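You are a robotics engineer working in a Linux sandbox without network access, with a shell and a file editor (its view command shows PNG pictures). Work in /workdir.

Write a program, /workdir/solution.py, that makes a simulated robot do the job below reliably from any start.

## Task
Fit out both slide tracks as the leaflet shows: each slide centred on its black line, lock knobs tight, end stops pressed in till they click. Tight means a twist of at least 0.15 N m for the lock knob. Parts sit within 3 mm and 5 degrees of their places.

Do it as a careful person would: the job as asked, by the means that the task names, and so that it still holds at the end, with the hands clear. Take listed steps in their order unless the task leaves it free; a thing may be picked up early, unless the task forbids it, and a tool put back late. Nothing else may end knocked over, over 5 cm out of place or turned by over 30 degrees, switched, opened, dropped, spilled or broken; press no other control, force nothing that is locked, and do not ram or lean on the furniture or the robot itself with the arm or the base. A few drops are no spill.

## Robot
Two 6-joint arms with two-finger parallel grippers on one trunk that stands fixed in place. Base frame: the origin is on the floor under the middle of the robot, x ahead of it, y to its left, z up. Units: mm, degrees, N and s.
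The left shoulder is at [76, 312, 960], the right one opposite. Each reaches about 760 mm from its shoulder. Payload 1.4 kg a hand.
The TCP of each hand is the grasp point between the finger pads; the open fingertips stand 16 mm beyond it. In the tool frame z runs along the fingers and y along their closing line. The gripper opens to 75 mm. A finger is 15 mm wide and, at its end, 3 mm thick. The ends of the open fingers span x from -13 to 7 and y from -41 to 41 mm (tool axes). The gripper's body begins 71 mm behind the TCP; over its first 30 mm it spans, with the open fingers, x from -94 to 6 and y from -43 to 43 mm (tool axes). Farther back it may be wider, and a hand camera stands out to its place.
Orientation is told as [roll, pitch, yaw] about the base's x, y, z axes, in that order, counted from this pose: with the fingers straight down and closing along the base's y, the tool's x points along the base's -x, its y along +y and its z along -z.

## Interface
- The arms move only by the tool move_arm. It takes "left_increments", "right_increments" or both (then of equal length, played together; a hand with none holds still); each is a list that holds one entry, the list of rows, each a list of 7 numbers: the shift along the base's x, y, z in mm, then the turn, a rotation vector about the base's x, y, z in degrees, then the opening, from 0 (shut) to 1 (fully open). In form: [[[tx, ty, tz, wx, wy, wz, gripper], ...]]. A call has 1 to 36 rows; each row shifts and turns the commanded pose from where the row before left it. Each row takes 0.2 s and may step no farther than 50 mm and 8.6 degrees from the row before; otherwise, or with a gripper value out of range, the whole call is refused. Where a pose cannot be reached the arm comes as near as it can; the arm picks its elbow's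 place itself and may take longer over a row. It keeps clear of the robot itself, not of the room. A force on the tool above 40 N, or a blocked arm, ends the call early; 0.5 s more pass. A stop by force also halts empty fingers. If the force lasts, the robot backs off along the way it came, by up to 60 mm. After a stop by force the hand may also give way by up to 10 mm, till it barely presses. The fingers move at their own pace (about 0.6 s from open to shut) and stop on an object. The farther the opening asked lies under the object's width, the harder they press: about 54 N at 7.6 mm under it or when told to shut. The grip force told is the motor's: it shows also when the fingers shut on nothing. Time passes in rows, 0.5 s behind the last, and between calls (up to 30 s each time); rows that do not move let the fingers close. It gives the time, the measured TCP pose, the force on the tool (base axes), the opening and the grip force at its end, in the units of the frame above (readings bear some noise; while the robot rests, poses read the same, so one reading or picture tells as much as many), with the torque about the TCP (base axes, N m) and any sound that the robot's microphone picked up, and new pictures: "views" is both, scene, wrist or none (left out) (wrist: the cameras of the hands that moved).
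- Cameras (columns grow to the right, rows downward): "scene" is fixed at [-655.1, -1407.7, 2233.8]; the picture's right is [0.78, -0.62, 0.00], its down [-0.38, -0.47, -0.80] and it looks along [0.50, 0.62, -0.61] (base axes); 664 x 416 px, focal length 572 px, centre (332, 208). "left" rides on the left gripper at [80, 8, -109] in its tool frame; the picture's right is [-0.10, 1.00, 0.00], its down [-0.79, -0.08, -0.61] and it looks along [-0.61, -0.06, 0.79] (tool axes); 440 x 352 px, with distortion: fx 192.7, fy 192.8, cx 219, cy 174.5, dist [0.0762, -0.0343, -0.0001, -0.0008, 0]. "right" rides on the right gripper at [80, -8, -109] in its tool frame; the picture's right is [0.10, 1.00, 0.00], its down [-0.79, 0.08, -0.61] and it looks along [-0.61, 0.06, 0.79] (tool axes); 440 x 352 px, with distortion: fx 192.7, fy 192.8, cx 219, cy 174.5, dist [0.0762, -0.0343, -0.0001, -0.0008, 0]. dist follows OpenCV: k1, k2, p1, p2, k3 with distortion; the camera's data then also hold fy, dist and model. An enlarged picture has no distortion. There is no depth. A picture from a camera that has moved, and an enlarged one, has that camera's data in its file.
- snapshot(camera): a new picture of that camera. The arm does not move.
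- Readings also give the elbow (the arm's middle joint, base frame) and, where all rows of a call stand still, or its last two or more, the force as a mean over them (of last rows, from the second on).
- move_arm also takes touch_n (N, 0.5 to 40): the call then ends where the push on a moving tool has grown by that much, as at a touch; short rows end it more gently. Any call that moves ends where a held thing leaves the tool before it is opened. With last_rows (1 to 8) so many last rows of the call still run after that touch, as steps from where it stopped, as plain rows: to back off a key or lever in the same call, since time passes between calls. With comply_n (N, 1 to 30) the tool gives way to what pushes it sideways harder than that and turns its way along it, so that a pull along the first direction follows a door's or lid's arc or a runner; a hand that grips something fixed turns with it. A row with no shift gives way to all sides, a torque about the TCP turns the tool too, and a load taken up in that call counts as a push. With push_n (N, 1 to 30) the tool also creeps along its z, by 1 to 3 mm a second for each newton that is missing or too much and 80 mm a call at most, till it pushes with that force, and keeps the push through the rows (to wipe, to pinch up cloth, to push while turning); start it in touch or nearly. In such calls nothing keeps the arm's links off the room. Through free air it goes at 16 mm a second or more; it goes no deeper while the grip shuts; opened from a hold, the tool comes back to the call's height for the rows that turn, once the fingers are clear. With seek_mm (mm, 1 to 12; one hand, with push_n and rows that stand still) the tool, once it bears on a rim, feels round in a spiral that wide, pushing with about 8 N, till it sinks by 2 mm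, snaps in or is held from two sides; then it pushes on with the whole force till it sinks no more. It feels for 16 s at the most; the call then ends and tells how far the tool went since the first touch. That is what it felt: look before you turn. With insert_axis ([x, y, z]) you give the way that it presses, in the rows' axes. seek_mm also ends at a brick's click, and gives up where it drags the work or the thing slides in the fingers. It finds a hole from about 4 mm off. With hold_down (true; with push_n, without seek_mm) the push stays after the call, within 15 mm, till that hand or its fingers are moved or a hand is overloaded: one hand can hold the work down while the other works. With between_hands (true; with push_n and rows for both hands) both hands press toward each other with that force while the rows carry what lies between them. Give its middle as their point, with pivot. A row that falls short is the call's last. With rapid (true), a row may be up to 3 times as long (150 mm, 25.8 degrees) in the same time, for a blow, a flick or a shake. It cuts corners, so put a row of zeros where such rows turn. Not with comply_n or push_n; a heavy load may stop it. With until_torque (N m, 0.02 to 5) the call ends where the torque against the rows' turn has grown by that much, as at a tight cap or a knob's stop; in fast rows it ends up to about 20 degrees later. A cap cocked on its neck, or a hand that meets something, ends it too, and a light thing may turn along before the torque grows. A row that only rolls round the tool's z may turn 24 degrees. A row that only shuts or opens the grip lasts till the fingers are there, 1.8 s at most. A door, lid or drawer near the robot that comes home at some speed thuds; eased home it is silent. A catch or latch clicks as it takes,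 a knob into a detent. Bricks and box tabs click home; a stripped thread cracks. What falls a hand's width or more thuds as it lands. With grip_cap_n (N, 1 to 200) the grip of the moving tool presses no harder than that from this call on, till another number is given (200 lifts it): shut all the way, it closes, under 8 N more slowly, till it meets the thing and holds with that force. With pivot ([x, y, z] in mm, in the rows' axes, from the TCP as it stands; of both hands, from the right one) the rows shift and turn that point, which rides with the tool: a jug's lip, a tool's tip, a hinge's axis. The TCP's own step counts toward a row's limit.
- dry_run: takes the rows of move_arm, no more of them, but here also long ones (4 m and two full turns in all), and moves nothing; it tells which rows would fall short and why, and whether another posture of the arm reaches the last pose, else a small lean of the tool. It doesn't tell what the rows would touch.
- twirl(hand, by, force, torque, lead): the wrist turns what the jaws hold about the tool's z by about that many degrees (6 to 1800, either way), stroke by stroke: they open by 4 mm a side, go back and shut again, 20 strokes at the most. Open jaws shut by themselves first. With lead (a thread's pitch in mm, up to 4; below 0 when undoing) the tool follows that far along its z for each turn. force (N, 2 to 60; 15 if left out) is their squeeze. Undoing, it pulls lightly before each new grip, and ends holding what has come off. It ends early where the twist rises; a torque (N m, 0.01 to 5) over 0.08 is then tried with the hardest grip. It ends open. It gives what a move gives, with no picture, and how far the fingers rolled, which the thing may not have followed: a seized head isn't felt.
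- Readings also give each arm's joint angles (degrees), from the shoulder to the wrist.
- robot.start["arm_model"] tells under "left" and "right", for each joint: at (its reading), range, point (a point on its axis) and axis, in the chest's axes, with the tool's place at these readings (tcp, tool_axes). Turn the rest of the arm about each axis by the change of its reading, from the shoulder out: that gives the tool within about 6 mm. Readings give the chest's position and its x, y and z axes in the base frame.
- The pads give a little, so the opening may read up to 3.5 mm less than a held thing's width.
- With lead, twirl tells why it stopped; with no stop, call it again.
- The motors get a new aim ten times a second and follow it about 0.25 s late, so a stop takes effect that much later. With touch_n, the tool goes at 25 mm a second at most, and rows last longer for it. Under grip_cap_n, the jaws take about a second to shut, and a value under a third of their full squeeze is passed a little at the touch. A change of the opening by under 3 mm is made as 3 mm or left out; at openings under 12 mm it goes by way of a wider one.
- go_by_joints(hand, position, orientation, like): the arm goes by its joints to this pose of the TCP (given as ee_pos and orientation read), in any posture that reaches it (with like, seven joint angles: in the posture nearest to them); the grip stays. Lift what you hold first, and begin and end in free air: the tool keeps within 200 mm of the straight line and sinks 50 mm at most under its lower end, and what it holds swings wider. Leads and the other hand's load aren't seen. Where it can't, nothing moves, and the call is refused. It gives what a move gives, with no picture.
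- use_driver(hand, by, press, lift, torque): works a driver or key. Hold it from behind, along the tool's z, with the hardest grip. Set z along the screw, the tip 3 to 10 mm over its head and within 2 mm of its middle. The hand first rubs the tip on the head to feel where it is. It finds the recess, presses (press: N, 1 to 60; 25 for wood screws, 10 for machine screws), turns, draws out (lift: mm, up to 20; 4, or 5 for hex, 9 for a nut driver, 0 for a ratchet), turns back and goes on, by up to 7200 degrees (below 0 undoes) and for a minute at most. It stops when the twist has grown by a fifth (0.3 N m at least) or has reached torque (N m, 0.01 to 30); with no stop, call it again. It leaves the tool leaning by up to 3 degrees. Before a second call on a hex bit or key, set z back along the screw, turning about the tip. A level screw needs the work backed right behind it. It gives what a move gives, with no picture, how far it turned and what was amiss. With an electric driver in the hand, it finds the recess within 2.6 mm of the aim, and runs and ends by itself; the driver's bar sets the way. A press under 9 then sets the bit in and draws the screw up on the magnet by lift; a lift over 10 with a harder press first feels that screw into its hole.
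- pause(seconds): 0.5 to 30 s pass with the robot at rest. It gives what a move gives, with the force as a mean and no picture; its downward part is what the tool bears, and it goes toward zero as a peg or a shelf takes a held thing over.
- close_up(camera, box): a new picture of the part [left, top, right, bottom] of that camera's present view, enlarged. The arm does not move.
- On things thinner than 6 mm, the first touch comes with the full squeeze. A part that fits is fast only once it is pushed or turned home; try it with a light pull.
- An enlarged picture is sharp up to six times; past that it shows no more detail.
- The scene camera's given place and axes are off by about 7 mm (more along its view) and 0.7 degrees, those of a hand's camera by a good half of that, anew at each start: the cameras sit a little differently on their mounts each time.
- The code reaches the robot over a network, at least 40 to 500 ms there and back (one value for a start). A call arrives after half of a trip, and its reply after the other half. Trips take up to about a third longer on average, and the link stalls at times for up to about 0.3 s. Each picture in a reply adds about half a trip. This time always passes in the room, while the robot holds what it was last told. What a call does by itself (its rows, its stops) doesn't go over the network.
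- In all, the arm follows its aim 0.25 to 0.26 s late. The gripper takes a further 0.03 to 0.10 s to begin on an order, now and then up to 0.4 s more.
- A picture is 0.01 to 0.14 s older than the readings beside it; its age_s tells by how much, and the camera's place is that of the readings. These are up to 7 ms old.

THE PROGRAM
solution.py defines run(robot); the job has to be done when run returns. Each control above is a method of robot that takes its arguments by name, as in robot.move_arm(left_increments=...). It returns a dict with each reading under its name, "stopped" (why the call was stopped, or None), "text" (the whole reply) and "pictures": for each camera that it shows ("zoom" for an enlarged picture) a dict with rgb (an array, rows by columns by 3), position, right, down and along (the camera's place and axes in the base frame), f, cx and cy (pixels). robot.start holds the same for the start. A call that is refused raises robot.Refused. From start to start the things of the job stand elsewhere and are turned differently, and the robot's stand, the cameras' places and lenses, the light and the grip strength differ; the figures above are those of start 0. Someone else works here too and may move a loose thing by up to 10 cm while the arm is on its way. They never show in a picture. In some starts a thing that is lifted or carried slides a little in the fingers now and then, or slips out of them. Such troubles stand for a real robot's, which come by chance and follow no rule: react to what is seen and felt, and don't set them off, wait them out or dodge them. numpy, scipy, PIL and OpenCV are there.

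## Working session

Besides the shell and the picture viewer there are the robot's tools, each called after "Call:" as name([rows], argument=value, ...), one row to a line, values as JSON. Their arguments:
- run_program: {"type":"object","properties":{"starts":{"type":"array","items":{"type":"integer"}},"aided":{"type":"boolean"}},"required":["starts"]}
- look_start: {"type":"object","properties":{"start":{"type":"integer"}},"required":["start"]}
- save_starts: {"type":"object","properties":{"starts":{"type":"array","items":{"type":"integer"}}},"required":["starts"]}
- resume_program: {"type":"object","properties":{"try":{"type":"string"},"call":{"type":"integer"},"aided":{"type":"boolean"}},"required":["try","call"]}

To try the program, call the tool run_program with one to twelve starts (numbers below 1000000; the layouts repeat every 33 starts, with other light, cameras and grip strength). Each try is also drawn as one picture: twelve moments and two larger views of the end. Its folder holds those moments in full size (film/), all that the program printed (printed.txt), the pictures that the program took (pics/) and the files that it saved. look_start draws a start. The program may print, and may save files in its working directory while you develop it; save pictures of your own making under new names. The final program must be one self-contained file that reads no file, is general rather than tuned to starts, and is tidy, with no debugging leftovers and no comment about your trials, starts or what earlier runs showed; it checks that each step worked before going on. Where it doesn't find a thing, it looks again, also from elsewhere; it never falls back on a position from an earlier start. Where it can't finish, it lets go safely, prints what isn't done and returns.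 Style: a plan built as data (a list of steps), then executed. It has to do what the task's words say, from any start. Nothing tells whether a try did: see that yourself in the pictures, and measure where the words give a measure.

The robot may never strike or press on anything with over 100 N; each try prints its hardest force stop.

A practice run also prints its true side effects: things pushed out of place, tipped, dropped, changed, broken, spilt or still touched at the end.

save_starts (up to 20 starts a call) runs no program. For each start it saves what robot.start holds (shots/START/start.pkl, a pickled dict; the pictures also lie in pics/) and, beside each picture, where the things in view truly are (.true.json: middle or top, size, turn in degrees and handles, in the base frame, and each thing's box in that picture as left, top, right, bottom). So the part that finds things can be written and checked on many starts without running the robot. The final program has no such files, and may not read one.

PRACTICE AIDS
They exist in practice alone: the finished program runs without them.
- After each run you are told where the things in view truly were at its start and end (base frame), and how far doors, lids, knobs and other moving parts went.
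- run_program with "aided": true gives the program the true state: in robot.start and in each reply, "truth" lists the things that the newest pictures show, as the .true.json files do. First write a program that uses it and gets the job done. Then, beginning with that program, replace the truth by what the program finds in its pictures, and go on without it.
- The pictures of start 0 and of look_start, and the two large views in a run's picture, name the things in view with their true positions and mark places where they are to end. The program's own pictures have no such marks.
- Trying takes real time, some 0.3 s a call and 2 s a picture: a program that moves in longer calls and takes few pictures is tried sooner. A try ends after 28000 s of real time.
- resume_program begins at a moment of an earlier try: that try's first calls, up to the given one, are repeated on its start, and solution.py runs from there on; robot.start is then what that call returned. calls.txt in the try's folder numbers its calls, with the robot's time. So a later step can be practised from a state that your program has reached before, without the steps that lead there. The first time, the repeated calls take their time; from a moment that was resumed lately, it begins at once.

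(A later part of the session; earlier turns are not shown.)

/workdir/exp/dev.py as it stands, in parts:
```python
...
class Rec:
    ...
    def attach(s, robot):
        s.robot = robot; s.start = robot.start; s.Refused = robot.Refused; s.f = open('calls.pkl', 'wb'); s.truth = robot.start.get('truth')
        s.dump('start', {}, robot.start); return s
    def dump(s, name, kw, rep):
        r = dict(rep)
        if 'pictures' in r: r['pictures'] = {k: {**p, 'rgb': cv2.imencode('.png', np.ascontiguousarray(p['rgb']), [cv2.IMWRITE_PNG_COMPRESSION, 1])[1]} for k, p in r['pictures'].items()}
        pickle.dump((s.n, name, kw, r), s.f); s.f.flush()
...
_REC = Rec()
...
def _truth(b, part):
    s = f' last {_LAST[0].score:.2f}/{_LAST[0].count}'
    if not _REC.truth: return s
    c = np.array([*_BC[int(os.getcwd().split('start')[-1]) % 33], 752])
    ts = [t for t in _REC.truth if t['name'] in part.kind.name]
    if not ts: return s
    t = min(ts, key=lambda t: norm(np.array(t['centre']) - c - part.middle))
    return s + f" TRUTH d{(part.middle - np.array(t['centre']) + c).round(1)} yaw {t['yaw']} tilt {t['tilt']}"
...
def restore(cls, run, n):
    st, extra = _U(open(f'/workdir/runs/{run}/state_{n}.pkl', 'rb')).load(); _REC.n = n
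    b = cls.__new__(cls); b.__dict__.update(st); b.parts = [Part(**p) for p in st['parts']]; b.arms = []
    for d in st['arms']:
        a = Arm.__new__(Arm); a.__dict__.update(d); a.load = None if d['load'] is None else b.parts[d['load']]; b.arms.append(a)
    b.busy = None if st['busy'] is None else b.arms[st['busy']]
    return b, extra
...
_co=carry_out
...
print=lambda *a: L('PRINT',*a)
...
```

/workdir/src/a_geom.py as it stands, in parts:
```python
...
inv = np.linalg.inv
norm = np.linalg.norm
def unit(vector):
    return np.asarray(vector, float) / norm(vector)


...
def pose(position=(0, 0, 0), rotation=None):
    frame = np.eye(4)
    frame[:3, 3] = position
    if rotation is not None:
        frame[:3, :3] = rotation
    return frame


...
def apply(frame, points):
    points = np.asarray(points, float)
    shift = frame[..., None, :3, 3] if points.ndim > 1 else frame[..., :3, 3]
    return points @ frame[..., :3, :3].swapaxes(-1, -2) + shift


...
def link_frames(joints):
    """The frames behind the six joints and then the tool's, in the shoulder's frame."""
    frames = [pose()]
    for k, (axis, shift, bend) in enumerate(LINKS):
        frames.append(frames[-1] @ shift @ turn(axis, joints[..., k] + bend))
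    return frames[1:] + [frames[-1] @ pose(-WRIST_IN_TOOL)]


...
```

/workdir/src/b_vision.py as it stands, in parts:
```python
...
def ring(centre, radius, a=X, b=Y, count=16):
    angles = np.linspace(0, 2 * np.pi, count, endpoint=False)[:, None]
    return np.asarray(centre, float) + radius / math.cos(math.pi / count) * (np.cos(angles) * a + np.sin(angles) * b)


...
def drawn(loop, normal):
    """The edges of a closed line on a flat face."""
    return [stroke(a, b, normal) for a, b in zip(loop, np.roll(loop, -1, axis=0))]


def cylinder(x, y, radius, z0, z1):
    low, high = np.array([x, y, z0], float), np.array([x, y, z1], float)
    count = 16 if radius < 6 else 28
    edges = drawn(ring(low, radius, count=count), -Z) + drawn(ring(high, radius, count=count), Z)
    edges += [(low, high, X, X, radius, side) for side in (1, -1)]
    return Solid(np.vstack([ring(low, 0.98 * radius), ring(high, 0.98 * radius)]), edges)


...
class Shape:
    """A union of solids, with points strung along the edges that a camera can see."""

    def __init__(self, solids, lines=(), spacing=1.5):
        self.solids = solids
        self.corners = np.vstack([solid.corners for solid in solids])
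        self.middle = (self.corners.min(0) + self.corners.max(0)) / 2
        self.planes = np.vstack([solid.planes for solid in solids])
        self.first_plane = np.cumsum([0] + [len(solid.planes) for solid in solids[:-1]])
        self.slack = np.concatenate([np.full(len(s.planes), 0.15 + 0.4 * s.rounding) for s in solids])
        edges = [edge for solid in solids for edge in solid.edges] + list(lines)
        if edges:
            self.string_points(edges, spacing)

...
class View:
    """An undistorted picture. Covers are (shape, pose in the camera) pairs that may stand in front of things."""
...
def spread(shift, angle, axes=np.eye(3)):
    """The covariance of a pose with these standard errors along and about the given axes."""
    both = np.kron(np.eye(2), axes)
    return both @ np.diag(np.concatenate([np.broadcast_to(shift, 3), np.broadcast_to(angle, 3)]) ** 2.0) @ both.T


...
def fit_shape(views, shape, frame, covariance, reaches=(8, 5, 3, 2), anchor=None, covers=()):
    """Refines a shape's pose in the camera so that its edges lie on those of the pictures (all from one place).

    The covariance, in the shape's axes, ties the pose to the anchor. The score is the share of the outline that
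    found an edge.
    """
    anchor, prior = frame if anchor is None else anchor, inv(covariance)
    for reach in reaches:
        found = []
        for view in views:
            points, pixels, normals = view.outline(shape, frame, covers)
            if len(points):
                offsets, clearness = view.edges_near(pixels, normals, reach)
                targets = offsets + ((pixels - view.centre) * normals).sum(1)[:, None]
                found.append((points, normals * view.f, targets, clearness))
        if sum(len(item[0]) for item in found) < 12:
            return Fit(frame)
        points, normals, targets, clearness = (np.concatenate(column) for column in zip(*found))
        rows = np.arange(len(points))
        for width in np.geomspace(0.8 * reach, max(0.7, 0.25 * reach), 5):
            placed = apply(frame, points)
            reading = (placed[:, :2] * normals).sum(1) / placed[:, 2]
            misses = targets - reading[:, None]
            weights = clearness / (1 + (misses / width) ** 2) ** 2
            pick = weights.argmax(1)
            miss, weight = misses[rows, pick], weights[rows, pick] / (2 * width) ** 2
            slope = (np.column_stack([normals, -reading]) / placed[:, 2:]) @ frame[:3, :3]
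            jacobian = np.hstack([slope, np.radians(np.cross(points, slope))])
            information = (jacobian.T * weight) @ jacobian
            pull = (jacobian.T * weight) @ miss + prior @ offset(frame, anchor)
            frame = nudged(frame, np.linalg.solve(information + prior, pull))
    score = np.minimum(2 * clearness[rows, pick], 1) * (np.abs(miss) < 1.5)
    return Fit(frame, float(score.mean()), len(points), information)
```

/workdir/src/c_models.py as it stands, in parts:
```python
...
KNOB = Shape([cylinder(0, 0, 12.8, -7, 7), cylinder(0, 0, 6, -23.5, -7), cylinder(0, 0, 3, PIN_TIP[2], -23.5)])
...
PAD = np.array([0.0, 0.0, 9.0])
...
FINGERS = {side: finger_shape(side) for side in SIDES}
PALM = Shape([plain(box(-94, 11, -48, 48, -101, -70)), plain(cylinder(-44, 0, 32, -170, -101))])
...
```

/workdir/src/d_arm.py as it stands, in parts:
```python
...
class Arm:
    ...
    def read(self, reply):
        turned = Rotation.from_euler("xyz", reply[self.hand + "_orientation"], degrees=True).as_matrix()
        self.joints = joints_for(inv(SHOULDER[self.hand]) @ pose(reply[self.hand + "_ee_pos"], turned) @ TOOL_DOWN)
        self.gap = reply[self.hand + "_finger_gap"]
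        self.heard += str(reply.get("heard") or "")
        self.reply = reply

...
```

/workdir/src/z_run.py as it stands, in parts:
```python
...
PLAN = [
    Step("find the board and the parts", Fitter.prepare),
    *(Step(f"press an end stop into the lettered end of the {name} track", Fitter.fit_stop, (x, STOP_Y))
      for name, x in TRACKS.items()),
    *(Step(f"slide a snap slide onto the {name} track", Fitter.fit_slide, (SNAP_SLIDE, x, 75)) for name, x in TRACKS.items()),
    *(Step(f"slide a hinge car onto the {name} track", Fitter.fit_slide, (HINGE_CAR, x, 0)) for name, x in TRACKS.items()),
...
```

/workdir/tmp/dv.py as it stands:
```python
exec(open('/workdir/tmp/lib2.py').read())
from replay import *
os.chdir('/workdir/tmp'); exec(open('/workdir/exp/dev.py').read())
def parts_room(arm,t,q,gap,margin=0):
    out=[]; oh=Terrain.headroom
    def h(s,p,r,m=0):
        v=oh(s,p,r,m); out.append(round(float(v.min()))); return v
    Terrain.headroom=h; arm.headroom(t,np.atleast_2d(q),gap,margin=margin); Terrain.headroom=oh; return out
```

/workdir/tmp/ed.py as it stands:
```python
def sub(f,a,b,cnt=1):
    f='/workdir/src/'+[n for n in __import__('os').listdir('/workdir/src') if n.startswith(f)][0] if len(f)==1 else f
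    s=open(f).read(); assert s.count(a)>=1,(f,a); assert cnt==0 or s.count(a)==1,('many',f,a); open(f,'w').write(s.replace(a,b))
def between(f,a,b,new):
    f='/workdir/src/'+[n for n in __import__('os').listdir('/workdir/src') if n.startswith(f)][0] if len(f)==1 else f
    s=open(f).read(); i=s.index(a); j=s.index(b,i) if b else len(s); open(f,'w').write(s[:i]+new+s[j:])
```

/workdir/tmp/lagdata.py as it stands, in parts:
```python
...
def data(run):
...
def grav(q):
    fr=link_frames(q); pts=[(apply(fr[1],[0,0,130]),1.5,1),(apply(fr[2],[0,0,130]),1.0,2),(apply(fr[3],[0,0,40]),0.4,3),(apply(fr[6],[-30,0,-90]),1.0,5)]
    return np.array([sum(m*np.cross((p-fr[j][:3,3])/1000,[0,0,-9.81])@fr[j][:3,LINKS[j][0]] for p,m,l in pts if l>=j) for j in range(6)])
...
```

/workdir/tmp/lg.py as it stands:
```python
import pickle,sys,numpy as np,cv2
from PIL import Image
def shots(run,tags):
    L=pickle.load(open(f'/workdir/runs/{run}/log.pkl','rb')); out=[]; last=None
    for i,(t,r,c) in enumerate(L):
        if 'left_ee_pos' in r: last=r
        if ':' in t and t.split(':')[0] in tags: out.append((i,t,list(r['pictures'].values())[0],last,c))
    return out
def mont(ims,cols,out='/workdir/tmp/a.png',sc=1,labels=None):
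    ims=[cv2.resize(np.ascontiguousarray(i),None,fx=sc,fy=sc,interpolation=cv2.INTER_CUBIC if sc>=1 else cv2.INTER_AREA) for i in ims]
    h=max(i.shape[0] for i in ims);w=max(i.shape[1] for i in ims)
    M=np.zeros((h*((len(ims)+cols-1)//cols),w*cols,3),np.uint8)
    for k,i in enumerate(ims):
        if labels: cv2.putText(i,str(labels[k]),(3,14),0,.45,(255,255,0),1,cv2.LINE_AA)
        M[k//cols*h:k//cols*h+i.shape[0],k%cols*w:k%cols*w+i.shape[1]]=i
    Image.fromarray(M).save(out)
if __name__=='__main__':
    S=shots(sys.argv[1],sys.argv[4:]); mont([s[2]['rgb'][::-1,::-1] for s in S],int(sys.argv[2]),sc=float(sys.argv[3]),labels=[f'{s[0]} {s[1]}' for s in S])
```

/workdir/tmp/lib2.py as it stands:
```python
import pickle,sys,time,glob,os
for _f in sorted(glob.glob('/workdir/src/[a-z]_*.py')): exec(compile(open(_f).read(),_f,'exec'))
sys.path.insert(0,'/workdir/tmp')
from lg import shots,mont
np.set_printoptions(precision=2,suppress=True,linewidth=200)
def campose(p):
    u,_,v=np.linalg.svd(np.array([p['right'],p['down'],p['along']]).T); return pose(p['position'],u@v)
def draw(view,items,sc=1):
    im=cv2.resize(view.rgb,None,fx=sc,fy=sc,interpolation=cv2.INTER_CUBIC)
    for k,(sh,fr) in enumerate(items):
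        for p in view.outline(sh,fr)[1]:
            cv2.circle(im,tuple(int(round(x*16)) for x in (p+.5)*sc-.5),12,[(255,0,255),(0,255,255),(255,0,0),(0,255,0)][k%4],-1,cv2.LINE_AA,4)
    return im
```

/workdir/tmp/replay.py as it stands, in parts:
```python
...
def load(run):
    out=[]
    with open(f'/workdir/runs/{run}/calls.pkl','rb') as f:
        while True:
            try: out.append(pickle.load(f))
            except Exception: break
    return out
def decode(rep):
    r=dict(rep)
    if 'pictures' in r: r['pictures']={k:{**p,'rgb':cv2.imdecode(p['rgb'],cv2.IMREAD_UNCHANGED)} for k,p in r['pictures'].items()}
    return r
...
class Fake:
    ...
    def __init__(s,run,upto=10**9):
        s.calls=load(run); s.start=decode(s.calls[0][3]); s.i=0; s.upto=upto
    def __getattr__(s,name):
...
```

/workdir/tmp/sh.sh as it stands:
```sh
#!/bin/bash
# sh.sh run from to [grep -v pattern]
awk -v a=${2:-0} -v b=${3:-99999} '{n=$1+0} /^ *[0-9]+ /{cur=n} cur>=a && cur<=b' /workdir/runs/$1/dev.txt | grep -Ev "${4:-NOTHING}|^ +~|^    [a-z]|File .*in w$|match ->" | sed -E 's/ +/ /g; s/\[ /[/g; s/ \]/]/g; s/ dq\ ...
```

```bash
cd /workdir/tmp && cat > t.py <<'E'
exec(open('/workdir/tmp/lagdata.py').read().split("if __name__")[0])
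np.set_printoptions(precision=2,suppress=True,linewidth=200)
DD=[[d for d in data(run) if d['h']==h] for run in('027_start1','027_start12') for h in('left','right')]
def lastdir(a):
    k=len(a)-1
    while k>0 and abs(a[k]-a[k-1])<1e-4: k-=1
    if k==0: return 0,0
    s=np.sign(a[k]-a[k-1]); i=k
    while i>0 and (a[i]-a[i-1])*s>=-1e-4: i-=1
    return s,abs(a[-1]-a[i])
for gain,reach in((0,0),(0.1,0),(0.2,0),(0.4,0),(0.1,1),(0.2,1)):
    E=[];Q=[];S=[]
    for D in DD:
        lag=np.array([1,-1])[:,None]*np.array([.25,.8,.6,.45,.35,.35])
        for d in D:
            if d['z']<795 and d['ff']>5 or len(d['aims'])>36: continue
            s,m=np.array([lastdir(d['aims'][:,j]) for j in range(6)]).T
            mv=d['q1']-d['q0']; ok=(m>1.8)&(mv*s>0.4)
            sc=np.ones(6); 
            if reach: sc[1]=(0.45+0.045*grav(d['q1'])[1])/0.85
            p=np.where(s>0,lag[0],lag[1])*sc; e=d['aims'][-1]-d['q1']
            if ok[1:4].all() and d['z']>790:
                r=(e-p)*ok; Q.append(r); E.append(apply(link_frames(d['q1']+r)[-1],PAD)-apply(link_frames(d['q1'])[-1],PAD)); S.append(norm(link_frames(d['aims'][-2])[-1][:3,3]-link_frames(d['aims'][max(0,len(d['aims'])-3)])[-1][:3,3]))
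            lag+=gain*(e-p)*np.array([ok&(s>0),ok&(s<0)])
        if gain==0.1 and not reach: print(lag.ravel())
    E=np.array(E);Q=np.array(Q);S=np.array(S); print(gain,reach,len(E),'xyz rms',np.sqrt((E**2).mean(0)),'q',Q.std(0),'z rms by last step',[round(float(np.sqrt((E[(S>=a)&(S<b),2]**2).mean())),2) for a,b in((0,4),(4,7),(7,20))])
print(np.corrcoef(Q[:,1:4].T))
E
python t.py
```

```text
0 0 239 xyz rms [1.58 1.07 2.07] q [0.18 0.33 0.5  0.43 0.18 0.22] z rms by last step [1.52, 2.21, 2.18]
[ 0.26  0.67  0.77  0.22  0.38  0.39 -0.28 -1.17 -0.13 -0.6  -0.45 -0.37]
[ 0.41  0.95  0.29  0.59  0.04  0.44 -0.23 -0.89 -0.97 -0.31 -0.47 -0.4 ]
[-0.15  1.07  0.38  0.3   0.05  0.09 -0.38 -0.45 -0.96 -0.6  -0.59 -0.68]
[ 0.08  0.86  0.45  0.36  0.23  0.21 -0.45 -0.57 -0.84 -0.5  -0.47 -0.53]
0.1 0 239 xyz rms [1.23 0.97 1.94] q [0.15 0.3  0.45 0.42 0.16 0.22] z rms by last step [1.38, 1.83, 2.33]
0.2 0 239 xyz rms [1.22 1.11 1.91] q [0.14 0.29 0.44 0.43 0.18 0.23] z rms by last step [1.42, 1.84, 2.25]
0.4 0 239 xyz rms [1.31 1.54 1.98] q [0.15 0.3  0.46 0.45 0.24 0.25] z rms by last step [1.61, 2.01, 2.14]
0.1 1 239 xyz rms [1.21 0.96 1.8 ] q [0.15 0.28 0.45 0.42 0.16 0.22] z rms by last step [1.35, 1.58, 2.25]
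0.2 1 239 xyz rms [1.2  1.11 1.8 ] q [0.14 0.28 0.44 0.43 0.18 0.23] z rms by last step [1.41, 1.65, 2.17]
[[ 1.   -0.61  0.45]
 [-0.61  1.   -0.8 ]
 [ 0.45 -0.8   1.  ]]
```

```bash
cd /workdir && W=120 bash tmp/sh.sh 027_start12 509 530 "note|settle|shove|locate" | sed -E 's/ t[0-9.]+ / /; s/ q\[[^]]*\]//'; W=120 bash tmp/sh.sh 027_start12 188 203 "note|settle|shove|locate|push" | sed -E 's/ t[0-9.]+ / /; s/ q\[[^]]*\]//'; grep -E "^ *(68[0-9]|69[0-9]) .*(locate|identify|lose|match)" runs/027_start12/dev.txt | sed -E 's/ +/ /g' | cut -c1-170 | head -12; python tmp/replay.py 027_start12 4 0.55 687 690 691 693
```

```text
 509 dr r dp[-1.2 0.7 -0.5] at[43.4 -0.8 45.6] F[0.0, 0.4, 0.9] gap70.0
 510 dr r dp[0.8 1.5 1.1] at[45.3 -0. 33.2] F[1.0, 0.0, 1.5] gap70.0
 511 dr r dp[-0.1 -1.7 -0.8] at[44.4 1.5 31.3] F[-4.1, -3.6, -0.3] gap70.0
 514 dr r dp[1.7 -1.5 0.9] at[46.3 3. 32.9] F[-0.2, -0.4, -1.0] gap70.0
 517 dr r dp[1.9 -1.7 0.7] at[46.5 4.1 32.8] F[-2.3, -1.9, 0.4] gap70.0
 520 dr r dp[1.8 -2.8 0.6] at[46.4 4.2 32.7] F[-2.5, -2.7, 0.5] gap70.0
 523 dr r dp[1.7 -3.7 0.8] at[46.3 4.4 32.8] F[-3.8, -2.7, 0.1] gap70.0
 526 dr r dp[1.9 -4.8 0.5] at[46.5 4.5 32.5] F[-4.5, -3.6, 0.2] gap70.0
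 529 dr r dp[2.1 -5.9 0.7] at[46.7 4.6 32.7] F[-4.9, -3.7, 0.3] gap70.0
 530 dr r dp[0.8 1.2 -1.6] at[45.4 -0.1 30.5] F[3.4, 2.4, -1.1] gap70.0
 190 dr r dp[-0.7 -0.6 -0.7] at[42.8 -183.6 45.1] F[0.0, -0.3, 1.5] gap40.3
 191 dr r dp[0.3 0.5 1.] at[43.8 -182.5 32.8] F[0.8, -0.5, 0.6] gap40.3
 192 dr r dp[0.7 0.2 -0.7] at[44.2 -155.6 31.2] F[-4.3, -3.3, 0.3] gap40.3
 193 dr r dp[0.1 -0.3 -0.3] at[43.6 -132.1 31.6] F[-3.0, -2.0, -0.5] gap40.3
 194 dr r dp[-0.1 0.1 0.2] at[43.4 -107.7 32.1] F[-2.9, -1.0, 0.3] gap40.3
 195 dr r dp[0.8 -0.1 1.] at[44.3 -37.9 32.9] F[-3.1, -2.1, -0.2] gap40.3
 196 dr r dp[-0.8 -0.7 0.5] at[42.7 31.6 32.4] F[-2.1, -2.8, -0.3] gap40.3
 197 dr r dp[0.3 -0.2 1.4] at[43.8 78. 33.2] F[-4.4, -3.8, 0.2] gap40.3
 200 dr r dp[0.4 0.1 1.2] at[43.9 79.5 33.] F[-3.2, -3.9, 0.4] gap40.3
 203 dr r dp[0.9 1.2 -1.4] at[44.4 76. 30.5] F[2.7, 4.6, -0.5] gap40.3
 688 match -> Fit(0.00,0,[-47.2 -17.5 59.7][0. 0. 0.]) lock knob
 688 match -> Fit(0.00,0,[-33.2 -17.5 12.8][ 0. 90. 0.]) lock knob
 688 locate right <lock knob [-47.2 -17.5 59.7][0. 0. 0.]> View sink=4 -> False <lock knob [-47.2 -17.5 59.7][0. 0. 0.]> last 0.27/109 TRUTH d[ 0.8 1.5 -0.3] yaw 113.0 ti
 691 match -> Fit(0.00,0,[-47.2 -17.5 59.7][0. 0. 0.]) lock knob
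 691 match -> Fit(0.00,0,[-33.2 -17.5 12.8][ 0. 90. 0.]) lock knob
 691 locate right <lock knob [-47.2 -17.5 59.7][0. 0. 0.]> View 20 4 -> False <lock knob [-47.2 -17.5 59.7][0. 0. 0.]> last 0.25/100 TRUTH d[ 0.8 1.5 -0.3] yaw 113.0 tilt
 693 match -> Fit(0.00,0,[-10. -48. 12.8][ 0. 90. 0.]) lock knob
 693 identify right [-24. -48. 4.] True -> None 
 694 identify right [-100. 12. 4.] True -> None 
 695 match -> Fit(0.39,105,[ 41. -64.4 13.4][ 67. 68.2 -69.2]) lock knob
 695 identify right [ 20. -40. 4.] True -> None 
 696 match -> Fit(0.00,0,[38. 44. 12.8][ 0. 90. 0.]) lock knob
```

View /workdir/tmp/p.png

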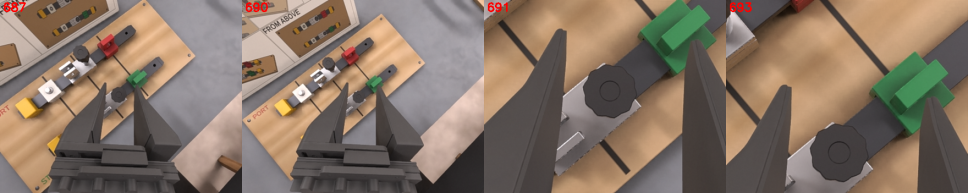

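```bash
cd /workdir/tmp && cat > t.py <<'E'
exec(open('/workdir/tmp/lib2.py').read())
from replay import *
c=load('027_start12')
def crop(n,x0,y0,x1,y1,s):
    im=decode(c[n][3])['pictures']['zoom']['rgb']; im=(255*(im/255.)**0.6).astype(np.uint8)
    return cv2.resize(im[y0:y1,x0:x1,::-1],None,fx=s,fy=s,interpolation=cv2.INTER_CUBIC)
print(decode(c[440][3])['pictures']['zoom']['rgb'].shape)
a=[crop(607,135,90,305,260,2.4),crop(691,150,95,320,265,2.4),crop(440,135,50,305,290,1.7)]
cv2.imwrite('p.png',np.hstack([x[:408] for x in a]))
E
python t.py
```

```text
(351, 440, 3)
```

View /workdir/tmp/p.png

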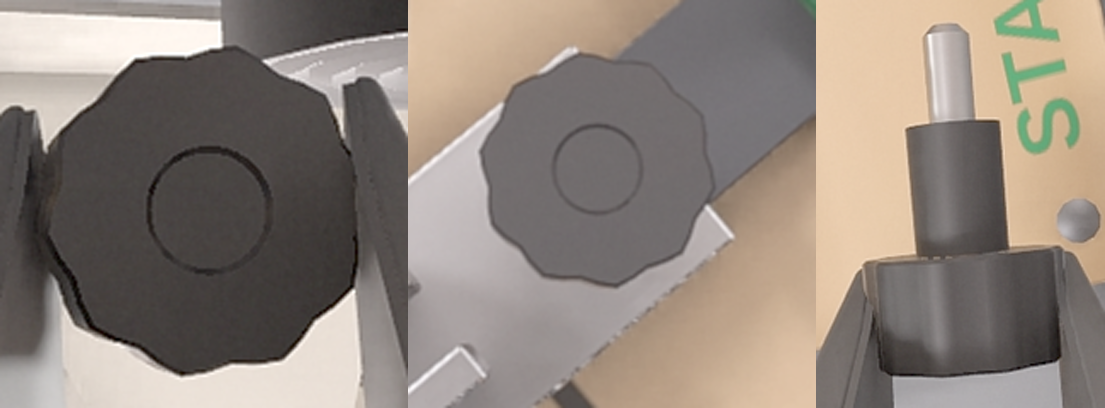

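```bash
cd /workdir/tmp && cat > kn.py <<'E'
exec(open('/workdir/tmp/dv.py').read())
# collect knob fits by replaying
got=[]; _f=fit_shape
def fit_shape(views,shape,frame,cov,*a,**k):
    f=_f(views,shape,frame,cov,*a,**k)
    if shape is KNOB: got.append((_REC.n,views[0],f,k.get('covers',()),CUR[0].busy.camera,_REC.truth))
    return f
CUR=[None]
fk=Fake('027_start12',700); fk.i=416; _REC.attach(fk); b,ex=restore(Fitter,'027_start12',416); CUR[0]=b
try:
    for st in PLAN[9:]: _co(_REC,b,st)
except End: pass
out={}
for n,v,f,cov,cam,tr in got:
    if n not in out or f.merit>out[n][2].merit: out[n]=(n,v,f,cov,cam,tr)
keep=[dict(n=n,rgb=v.rgb,f=v.f,c=v.centre+0.5,frame=f.frame,score=f.score,cam=cam,vc=[(next(k for k,s in (('F1',FINGERS[1]),('F-1',FINGERS[-1]),('P',PALM)) if s is sh),fr) for sh,fr in v.covers],
  cov=[(next((k for k in('SNAP','CAR','EYE','STOP','KNOB','BOARD','FURNITURE') if globals()[k] is sh),None),fr) for sh,fr in cov],truth=[t for t in tr if t['name']=='lock knob']) for n,v,f,cov,cam,tr in out.values()]
pickle.dump(keep,open('/workdir/tmp/kn.pkl','wb')); sys.stdout.write(str([(k['n'],round(k['score'],2)) for k in keep]))
E
time python kn.py
```

```text
Traceback (most recent call last):
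  File "/workdir/tmp/kn.py", line 11, in <module>
    for st in PLAN[9:]: _co(_REC,b,st)
                        ~~~^^^^^^^^^^^
  File "/workdir/src/z_run.py", line 43, in carry_out
    trouble = attempt(robot, step.action, fitter, *step.arguments)
  File "<string>", line 117, in attempt
  File "/workdir/src/z_run.py", line 34, in attempt
    action(*arguments)
    ~~~~~~^^^^^^^^^^^^
  File "/workdir/src/h_fit.py", line 330, in fit_knob
    self.insert(self.loose(LOCK_KNOB, car.frame), car)
    ~~~~~~~~~~~^^^^^^^^^^^^^^^^^^^^^^^^^^^^^^^^^^^^^^^
  File "<string>", line 49, in w
  File "/workdir/src/h_fit.py", line 237, in insert
    arm, target = self.fetch(knob, car.frame @ pose(BOSS - PIN_TIP))
                  ~~~~~~~~~~^^^^^^^^^^^^^^^^^^^^^^^^^^^^^^^^^^^^^^^^
  File "/workdir/src/g_hands.py", line 164, in fetch
    self.pick(part, carry)
    ~~~~~~~~~^^^^^^^^^^^^^
  File "<string>", line 49, in w
  File "/workdir/src/g_hands.py", line 91, in pick
    if not self.locate(arm, part):
           ~~~~~~~~~~~^^^^^^^^^^^
  File "<string>", line 53, in w
  File "<string>", line 66, in <lambda>
  File "<string>", line 83, in _truth
ValueError: invalid literal for int() with base 10: '/workdir/tmp'

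real	0m11.617s
user	0m6.703s
sys	0m4.900s
```

```bash
cd /workdir/tmp && python - <<'E'
exec(open('/workdir/tmp/ed.py').read())
sub('/workdir/exp/dev.py',"_BC[int(os.getcwd().split('start')[-1]) % 33]","_BC[int(getattr(_REC.robot, '__dict__', {}).get('run', os.getcwd()).split('start')[-1]) % 33]")
sub('/workdir/tmp/replay.py',"s.calls=load(run);","s.run=run; s.calls=load(run);")
E
time python kn.py 2>&1 | tail -3
```

```text
[(419, 0.8), (424, 0.59), (427, 0.89), (433, 0.86), (435, 0.91), (440, 0.83), (443, 0.73), (446, 0.8), (452, 0.67), (457, 0.76), (461, 0.75), (505, 0.75), (567, 0.82), (598, 0.74), (601, 0.79), (607, 0.83), (610, 0.77), (614, 0.81), (621, 0.89), (626, 0.79), (633, 0.71), (638, 0.68), (641, 0.67), (643, 0.48), (645, 0.77), (647, 0.73), (654, 0.76), (657, 0.79), (663, 0.73), (666, 0.74), (672, 0.66), (675, 0.75), (679, 0.76), (683, 0.68), (688, 0.68), (691, 0.66), (693, 0.36), (695, 0.39), (696, 0.54), (697, 0.38), (698, 0.63), (699, 0.42), (700, 0.38)]
real	1m40.243s
user	1m29.685s
sys	0m10.061s
```

```bash
cd /workdir/tmp && python - <<'E'
exec(open('/workdir/tmp/ed.py').read())
sub('b','''    """A union of solids, with points strung along the edges that a camera can see."""

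    def __init__(self, solids, lines=(), spacing=1.5):
        self.solids = solids
''','''    """A union of solids, with points strung along its edges. The true edges may stray from them by the roughness."""

    def __init__(self, solids, lines=(), spacing=1.5, roughness=0.0):
        self.solids, self.roughness = solids, roughness
''')
sub('b','''    anchor, prior = frame if anchor is None else anchor, inv(covariance)
    for reach in reaches:
''','''    anchor, prior = frame if anchor is None else anchor, inv(covariance)
    slack = max(1.5, shape.roughness * views[0].f / max(frame[2, 3], 40))
    for reach in np.maximum(reaches, round(slack + 0.4)):
''')
sub('b',"max(0.7, 0.25 * reach), 5)","max(slack / 2.1, 0.25 * reach), 5)")
sub('b',"(np.abs(miss) < 1.5)","(np.abs(miss) < slack)")
E
cat > t.py <<'E'
exec(open('/workdir/tmp/lib2.py').read())
np.set_printoptions(precision=2,suppress=True,linewidth=200)
K=[k for k in pickle.load(open('kn.pkl','rb')) if k['n'] in (419,424,427,433,435,440,443,446,452,457,461,505,567,598,601,657,663,666,672,675,679,683,688,691)]
S={'F1':FINGERS[1],'F-1':FINGERS[-1],'P':PALM}
for k in K:
    k['v']=View(dict(rgb=k['rgb'],f=k['f'],cx=k['c'][0],cy=k['c'][1]),[(S[a],b) for a,b in k['vc']])
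    k['cv']=[(globals()[a],b) for a,b in k['cov'] if a]
    m=apply(k['cam']@k['frame'],[0,0,-14]); k['t']=min((np.array(t['centre'])-[460,-50,752] for t in k['truth']),key=lambda t:norm(t-m))
    if k['n'] in(688,691): k['frame']=inv(k['cam'])@pose(k['t']+14*Z)
def ev(p,rough=0.75,show=False):
    rh,zb,zt,rs,zs,rp,zp=p
    sh=Shape([cylinder(0,0,rh,zb,zt),cylinder(0,0,rs,zs,zb),cylinder(0,0,rp,zp,zs)],drawn(ring((0,0,zt),5),Z),roughness=rough)
    D=[];sc=[];inf=[]
    for k in K:
        f=fit_shape([k['v']],sh,k['frame'],spread(8,5),(6,4,3,2),covers=k['cv'])
        d=apply(k['cam']@f.frame,[0,0,-14])-k['t']; ray=unit(k['t']-k['cam'][:3,3]); D.append([d@ray,norm(d-ray*(d@ray))]); sc.append(f.score); inf.append(f.information[0,0]/f.count*(f.frame[2,3]/k['f'])**2)
    D=np.array(D)
    if show: print(D[:,0],'\n',D[:,1],'\n',np.array(sc))
    return np.median(D[:,0]),np.median(np.abs(D[:,0])),np.mean(sc),np.mean(inf)
p=np.array([12.35,-7,7,6,-23.5,3,-35]); print(ev(p,show=True))
for it in range(2):
  for j,st in ((0,.15),(1,.4),(3,.15),(4,.4),(5,.1),(6,.4)):
    r=[(ev(p+s*st*np.eye(7)[j],0.0)[3],s) for s in(-2,-1,0,1,2)]; p=p+max(r)[1]*st*np.eye(7)[j]
  print(p,ev(p,0))
print(ev(p,show=True))
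E
time python t.py
```

```text
[ 3.36  4.3   3.65  3.72  2.81  1.4   1.7   1.12  1.7   1.37  2.    2.5   0.7   0.06 -0.33  0.09  3.45  0.88 -1.67  0.12  0.27  0.53 -1.61  0.07] 
 [0.88 0.72 1.18 0.38 2.01 1.44 0.86 0.83 0.61 0.47 0.4  0.41 0.2  0.24 1.44 0.35 0.61 2.32 1.4  0.65 0.86 0.56 0.35 0.29] 
 [0.86 0.87 0.94 0.93 0.96 0.92 0.81 0.87 0.75 0.82 0.84 0.79 0.81 0.79 0.97 0.84 0.85 0.95 0.98 0.98 0.98 1.   0.98 0.98]
(np.float64(1.2474348788882827), np.float64(1.5062092918816643), np.float64(0.8944210267384326), np.float64(0.024383398631867833))
[ 12.05  -7.4    7.     6.   -23.9    3.   -35.4 ] (np.float64(1.9086520333947798), np.float64(2.2913759976529615), np.float64(0.7759321286336555), np.float64(0.07760797184140583))
[ 12.05  -7.4    7.     6.   -23.9    3.   -35.4 ] (np.float64(1.9086520333947798), np.float64(2.2913759976529615), np.float64(0.7759321286336555), np.float64(0.07760797184140583))
[ 4.77  4.44  3.43  3.67  4.6   2.29  2.66  2.45  2.71  2.85  1.96  1.31  1.43  0.38 -2.01  0.92  4.19 -0.91 -2.59 -2.07 -1.98 -1.48 -3.74 -2.39] 
 [0.55 0.63 1.57 0.76 2.18 1.77 0.87 1.08 0.95 0.57 0.58 0.41 0.4  0.11 1.37 0.24 0.92 2.4  1.1  0.39 0.59 0.5  0.49 0.2 ] 
 [0.89 0.86 0.92 0.93 0.93 0.89 0.78 0.85 0.72 0.84 0.8  0.77 0.81 0.8  0.88 0.77 0.84 0.94 0.98 0.98 0.98 1.   0.98 1.  ]
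(np.float64(1.6941351457153964), np.float64(2.422953857345161), np.float64(0.8817433245769456), np.float64(0.026203718766889095))
real	0m52.896s
user	0m52.320s
sys	0m0.381s
```

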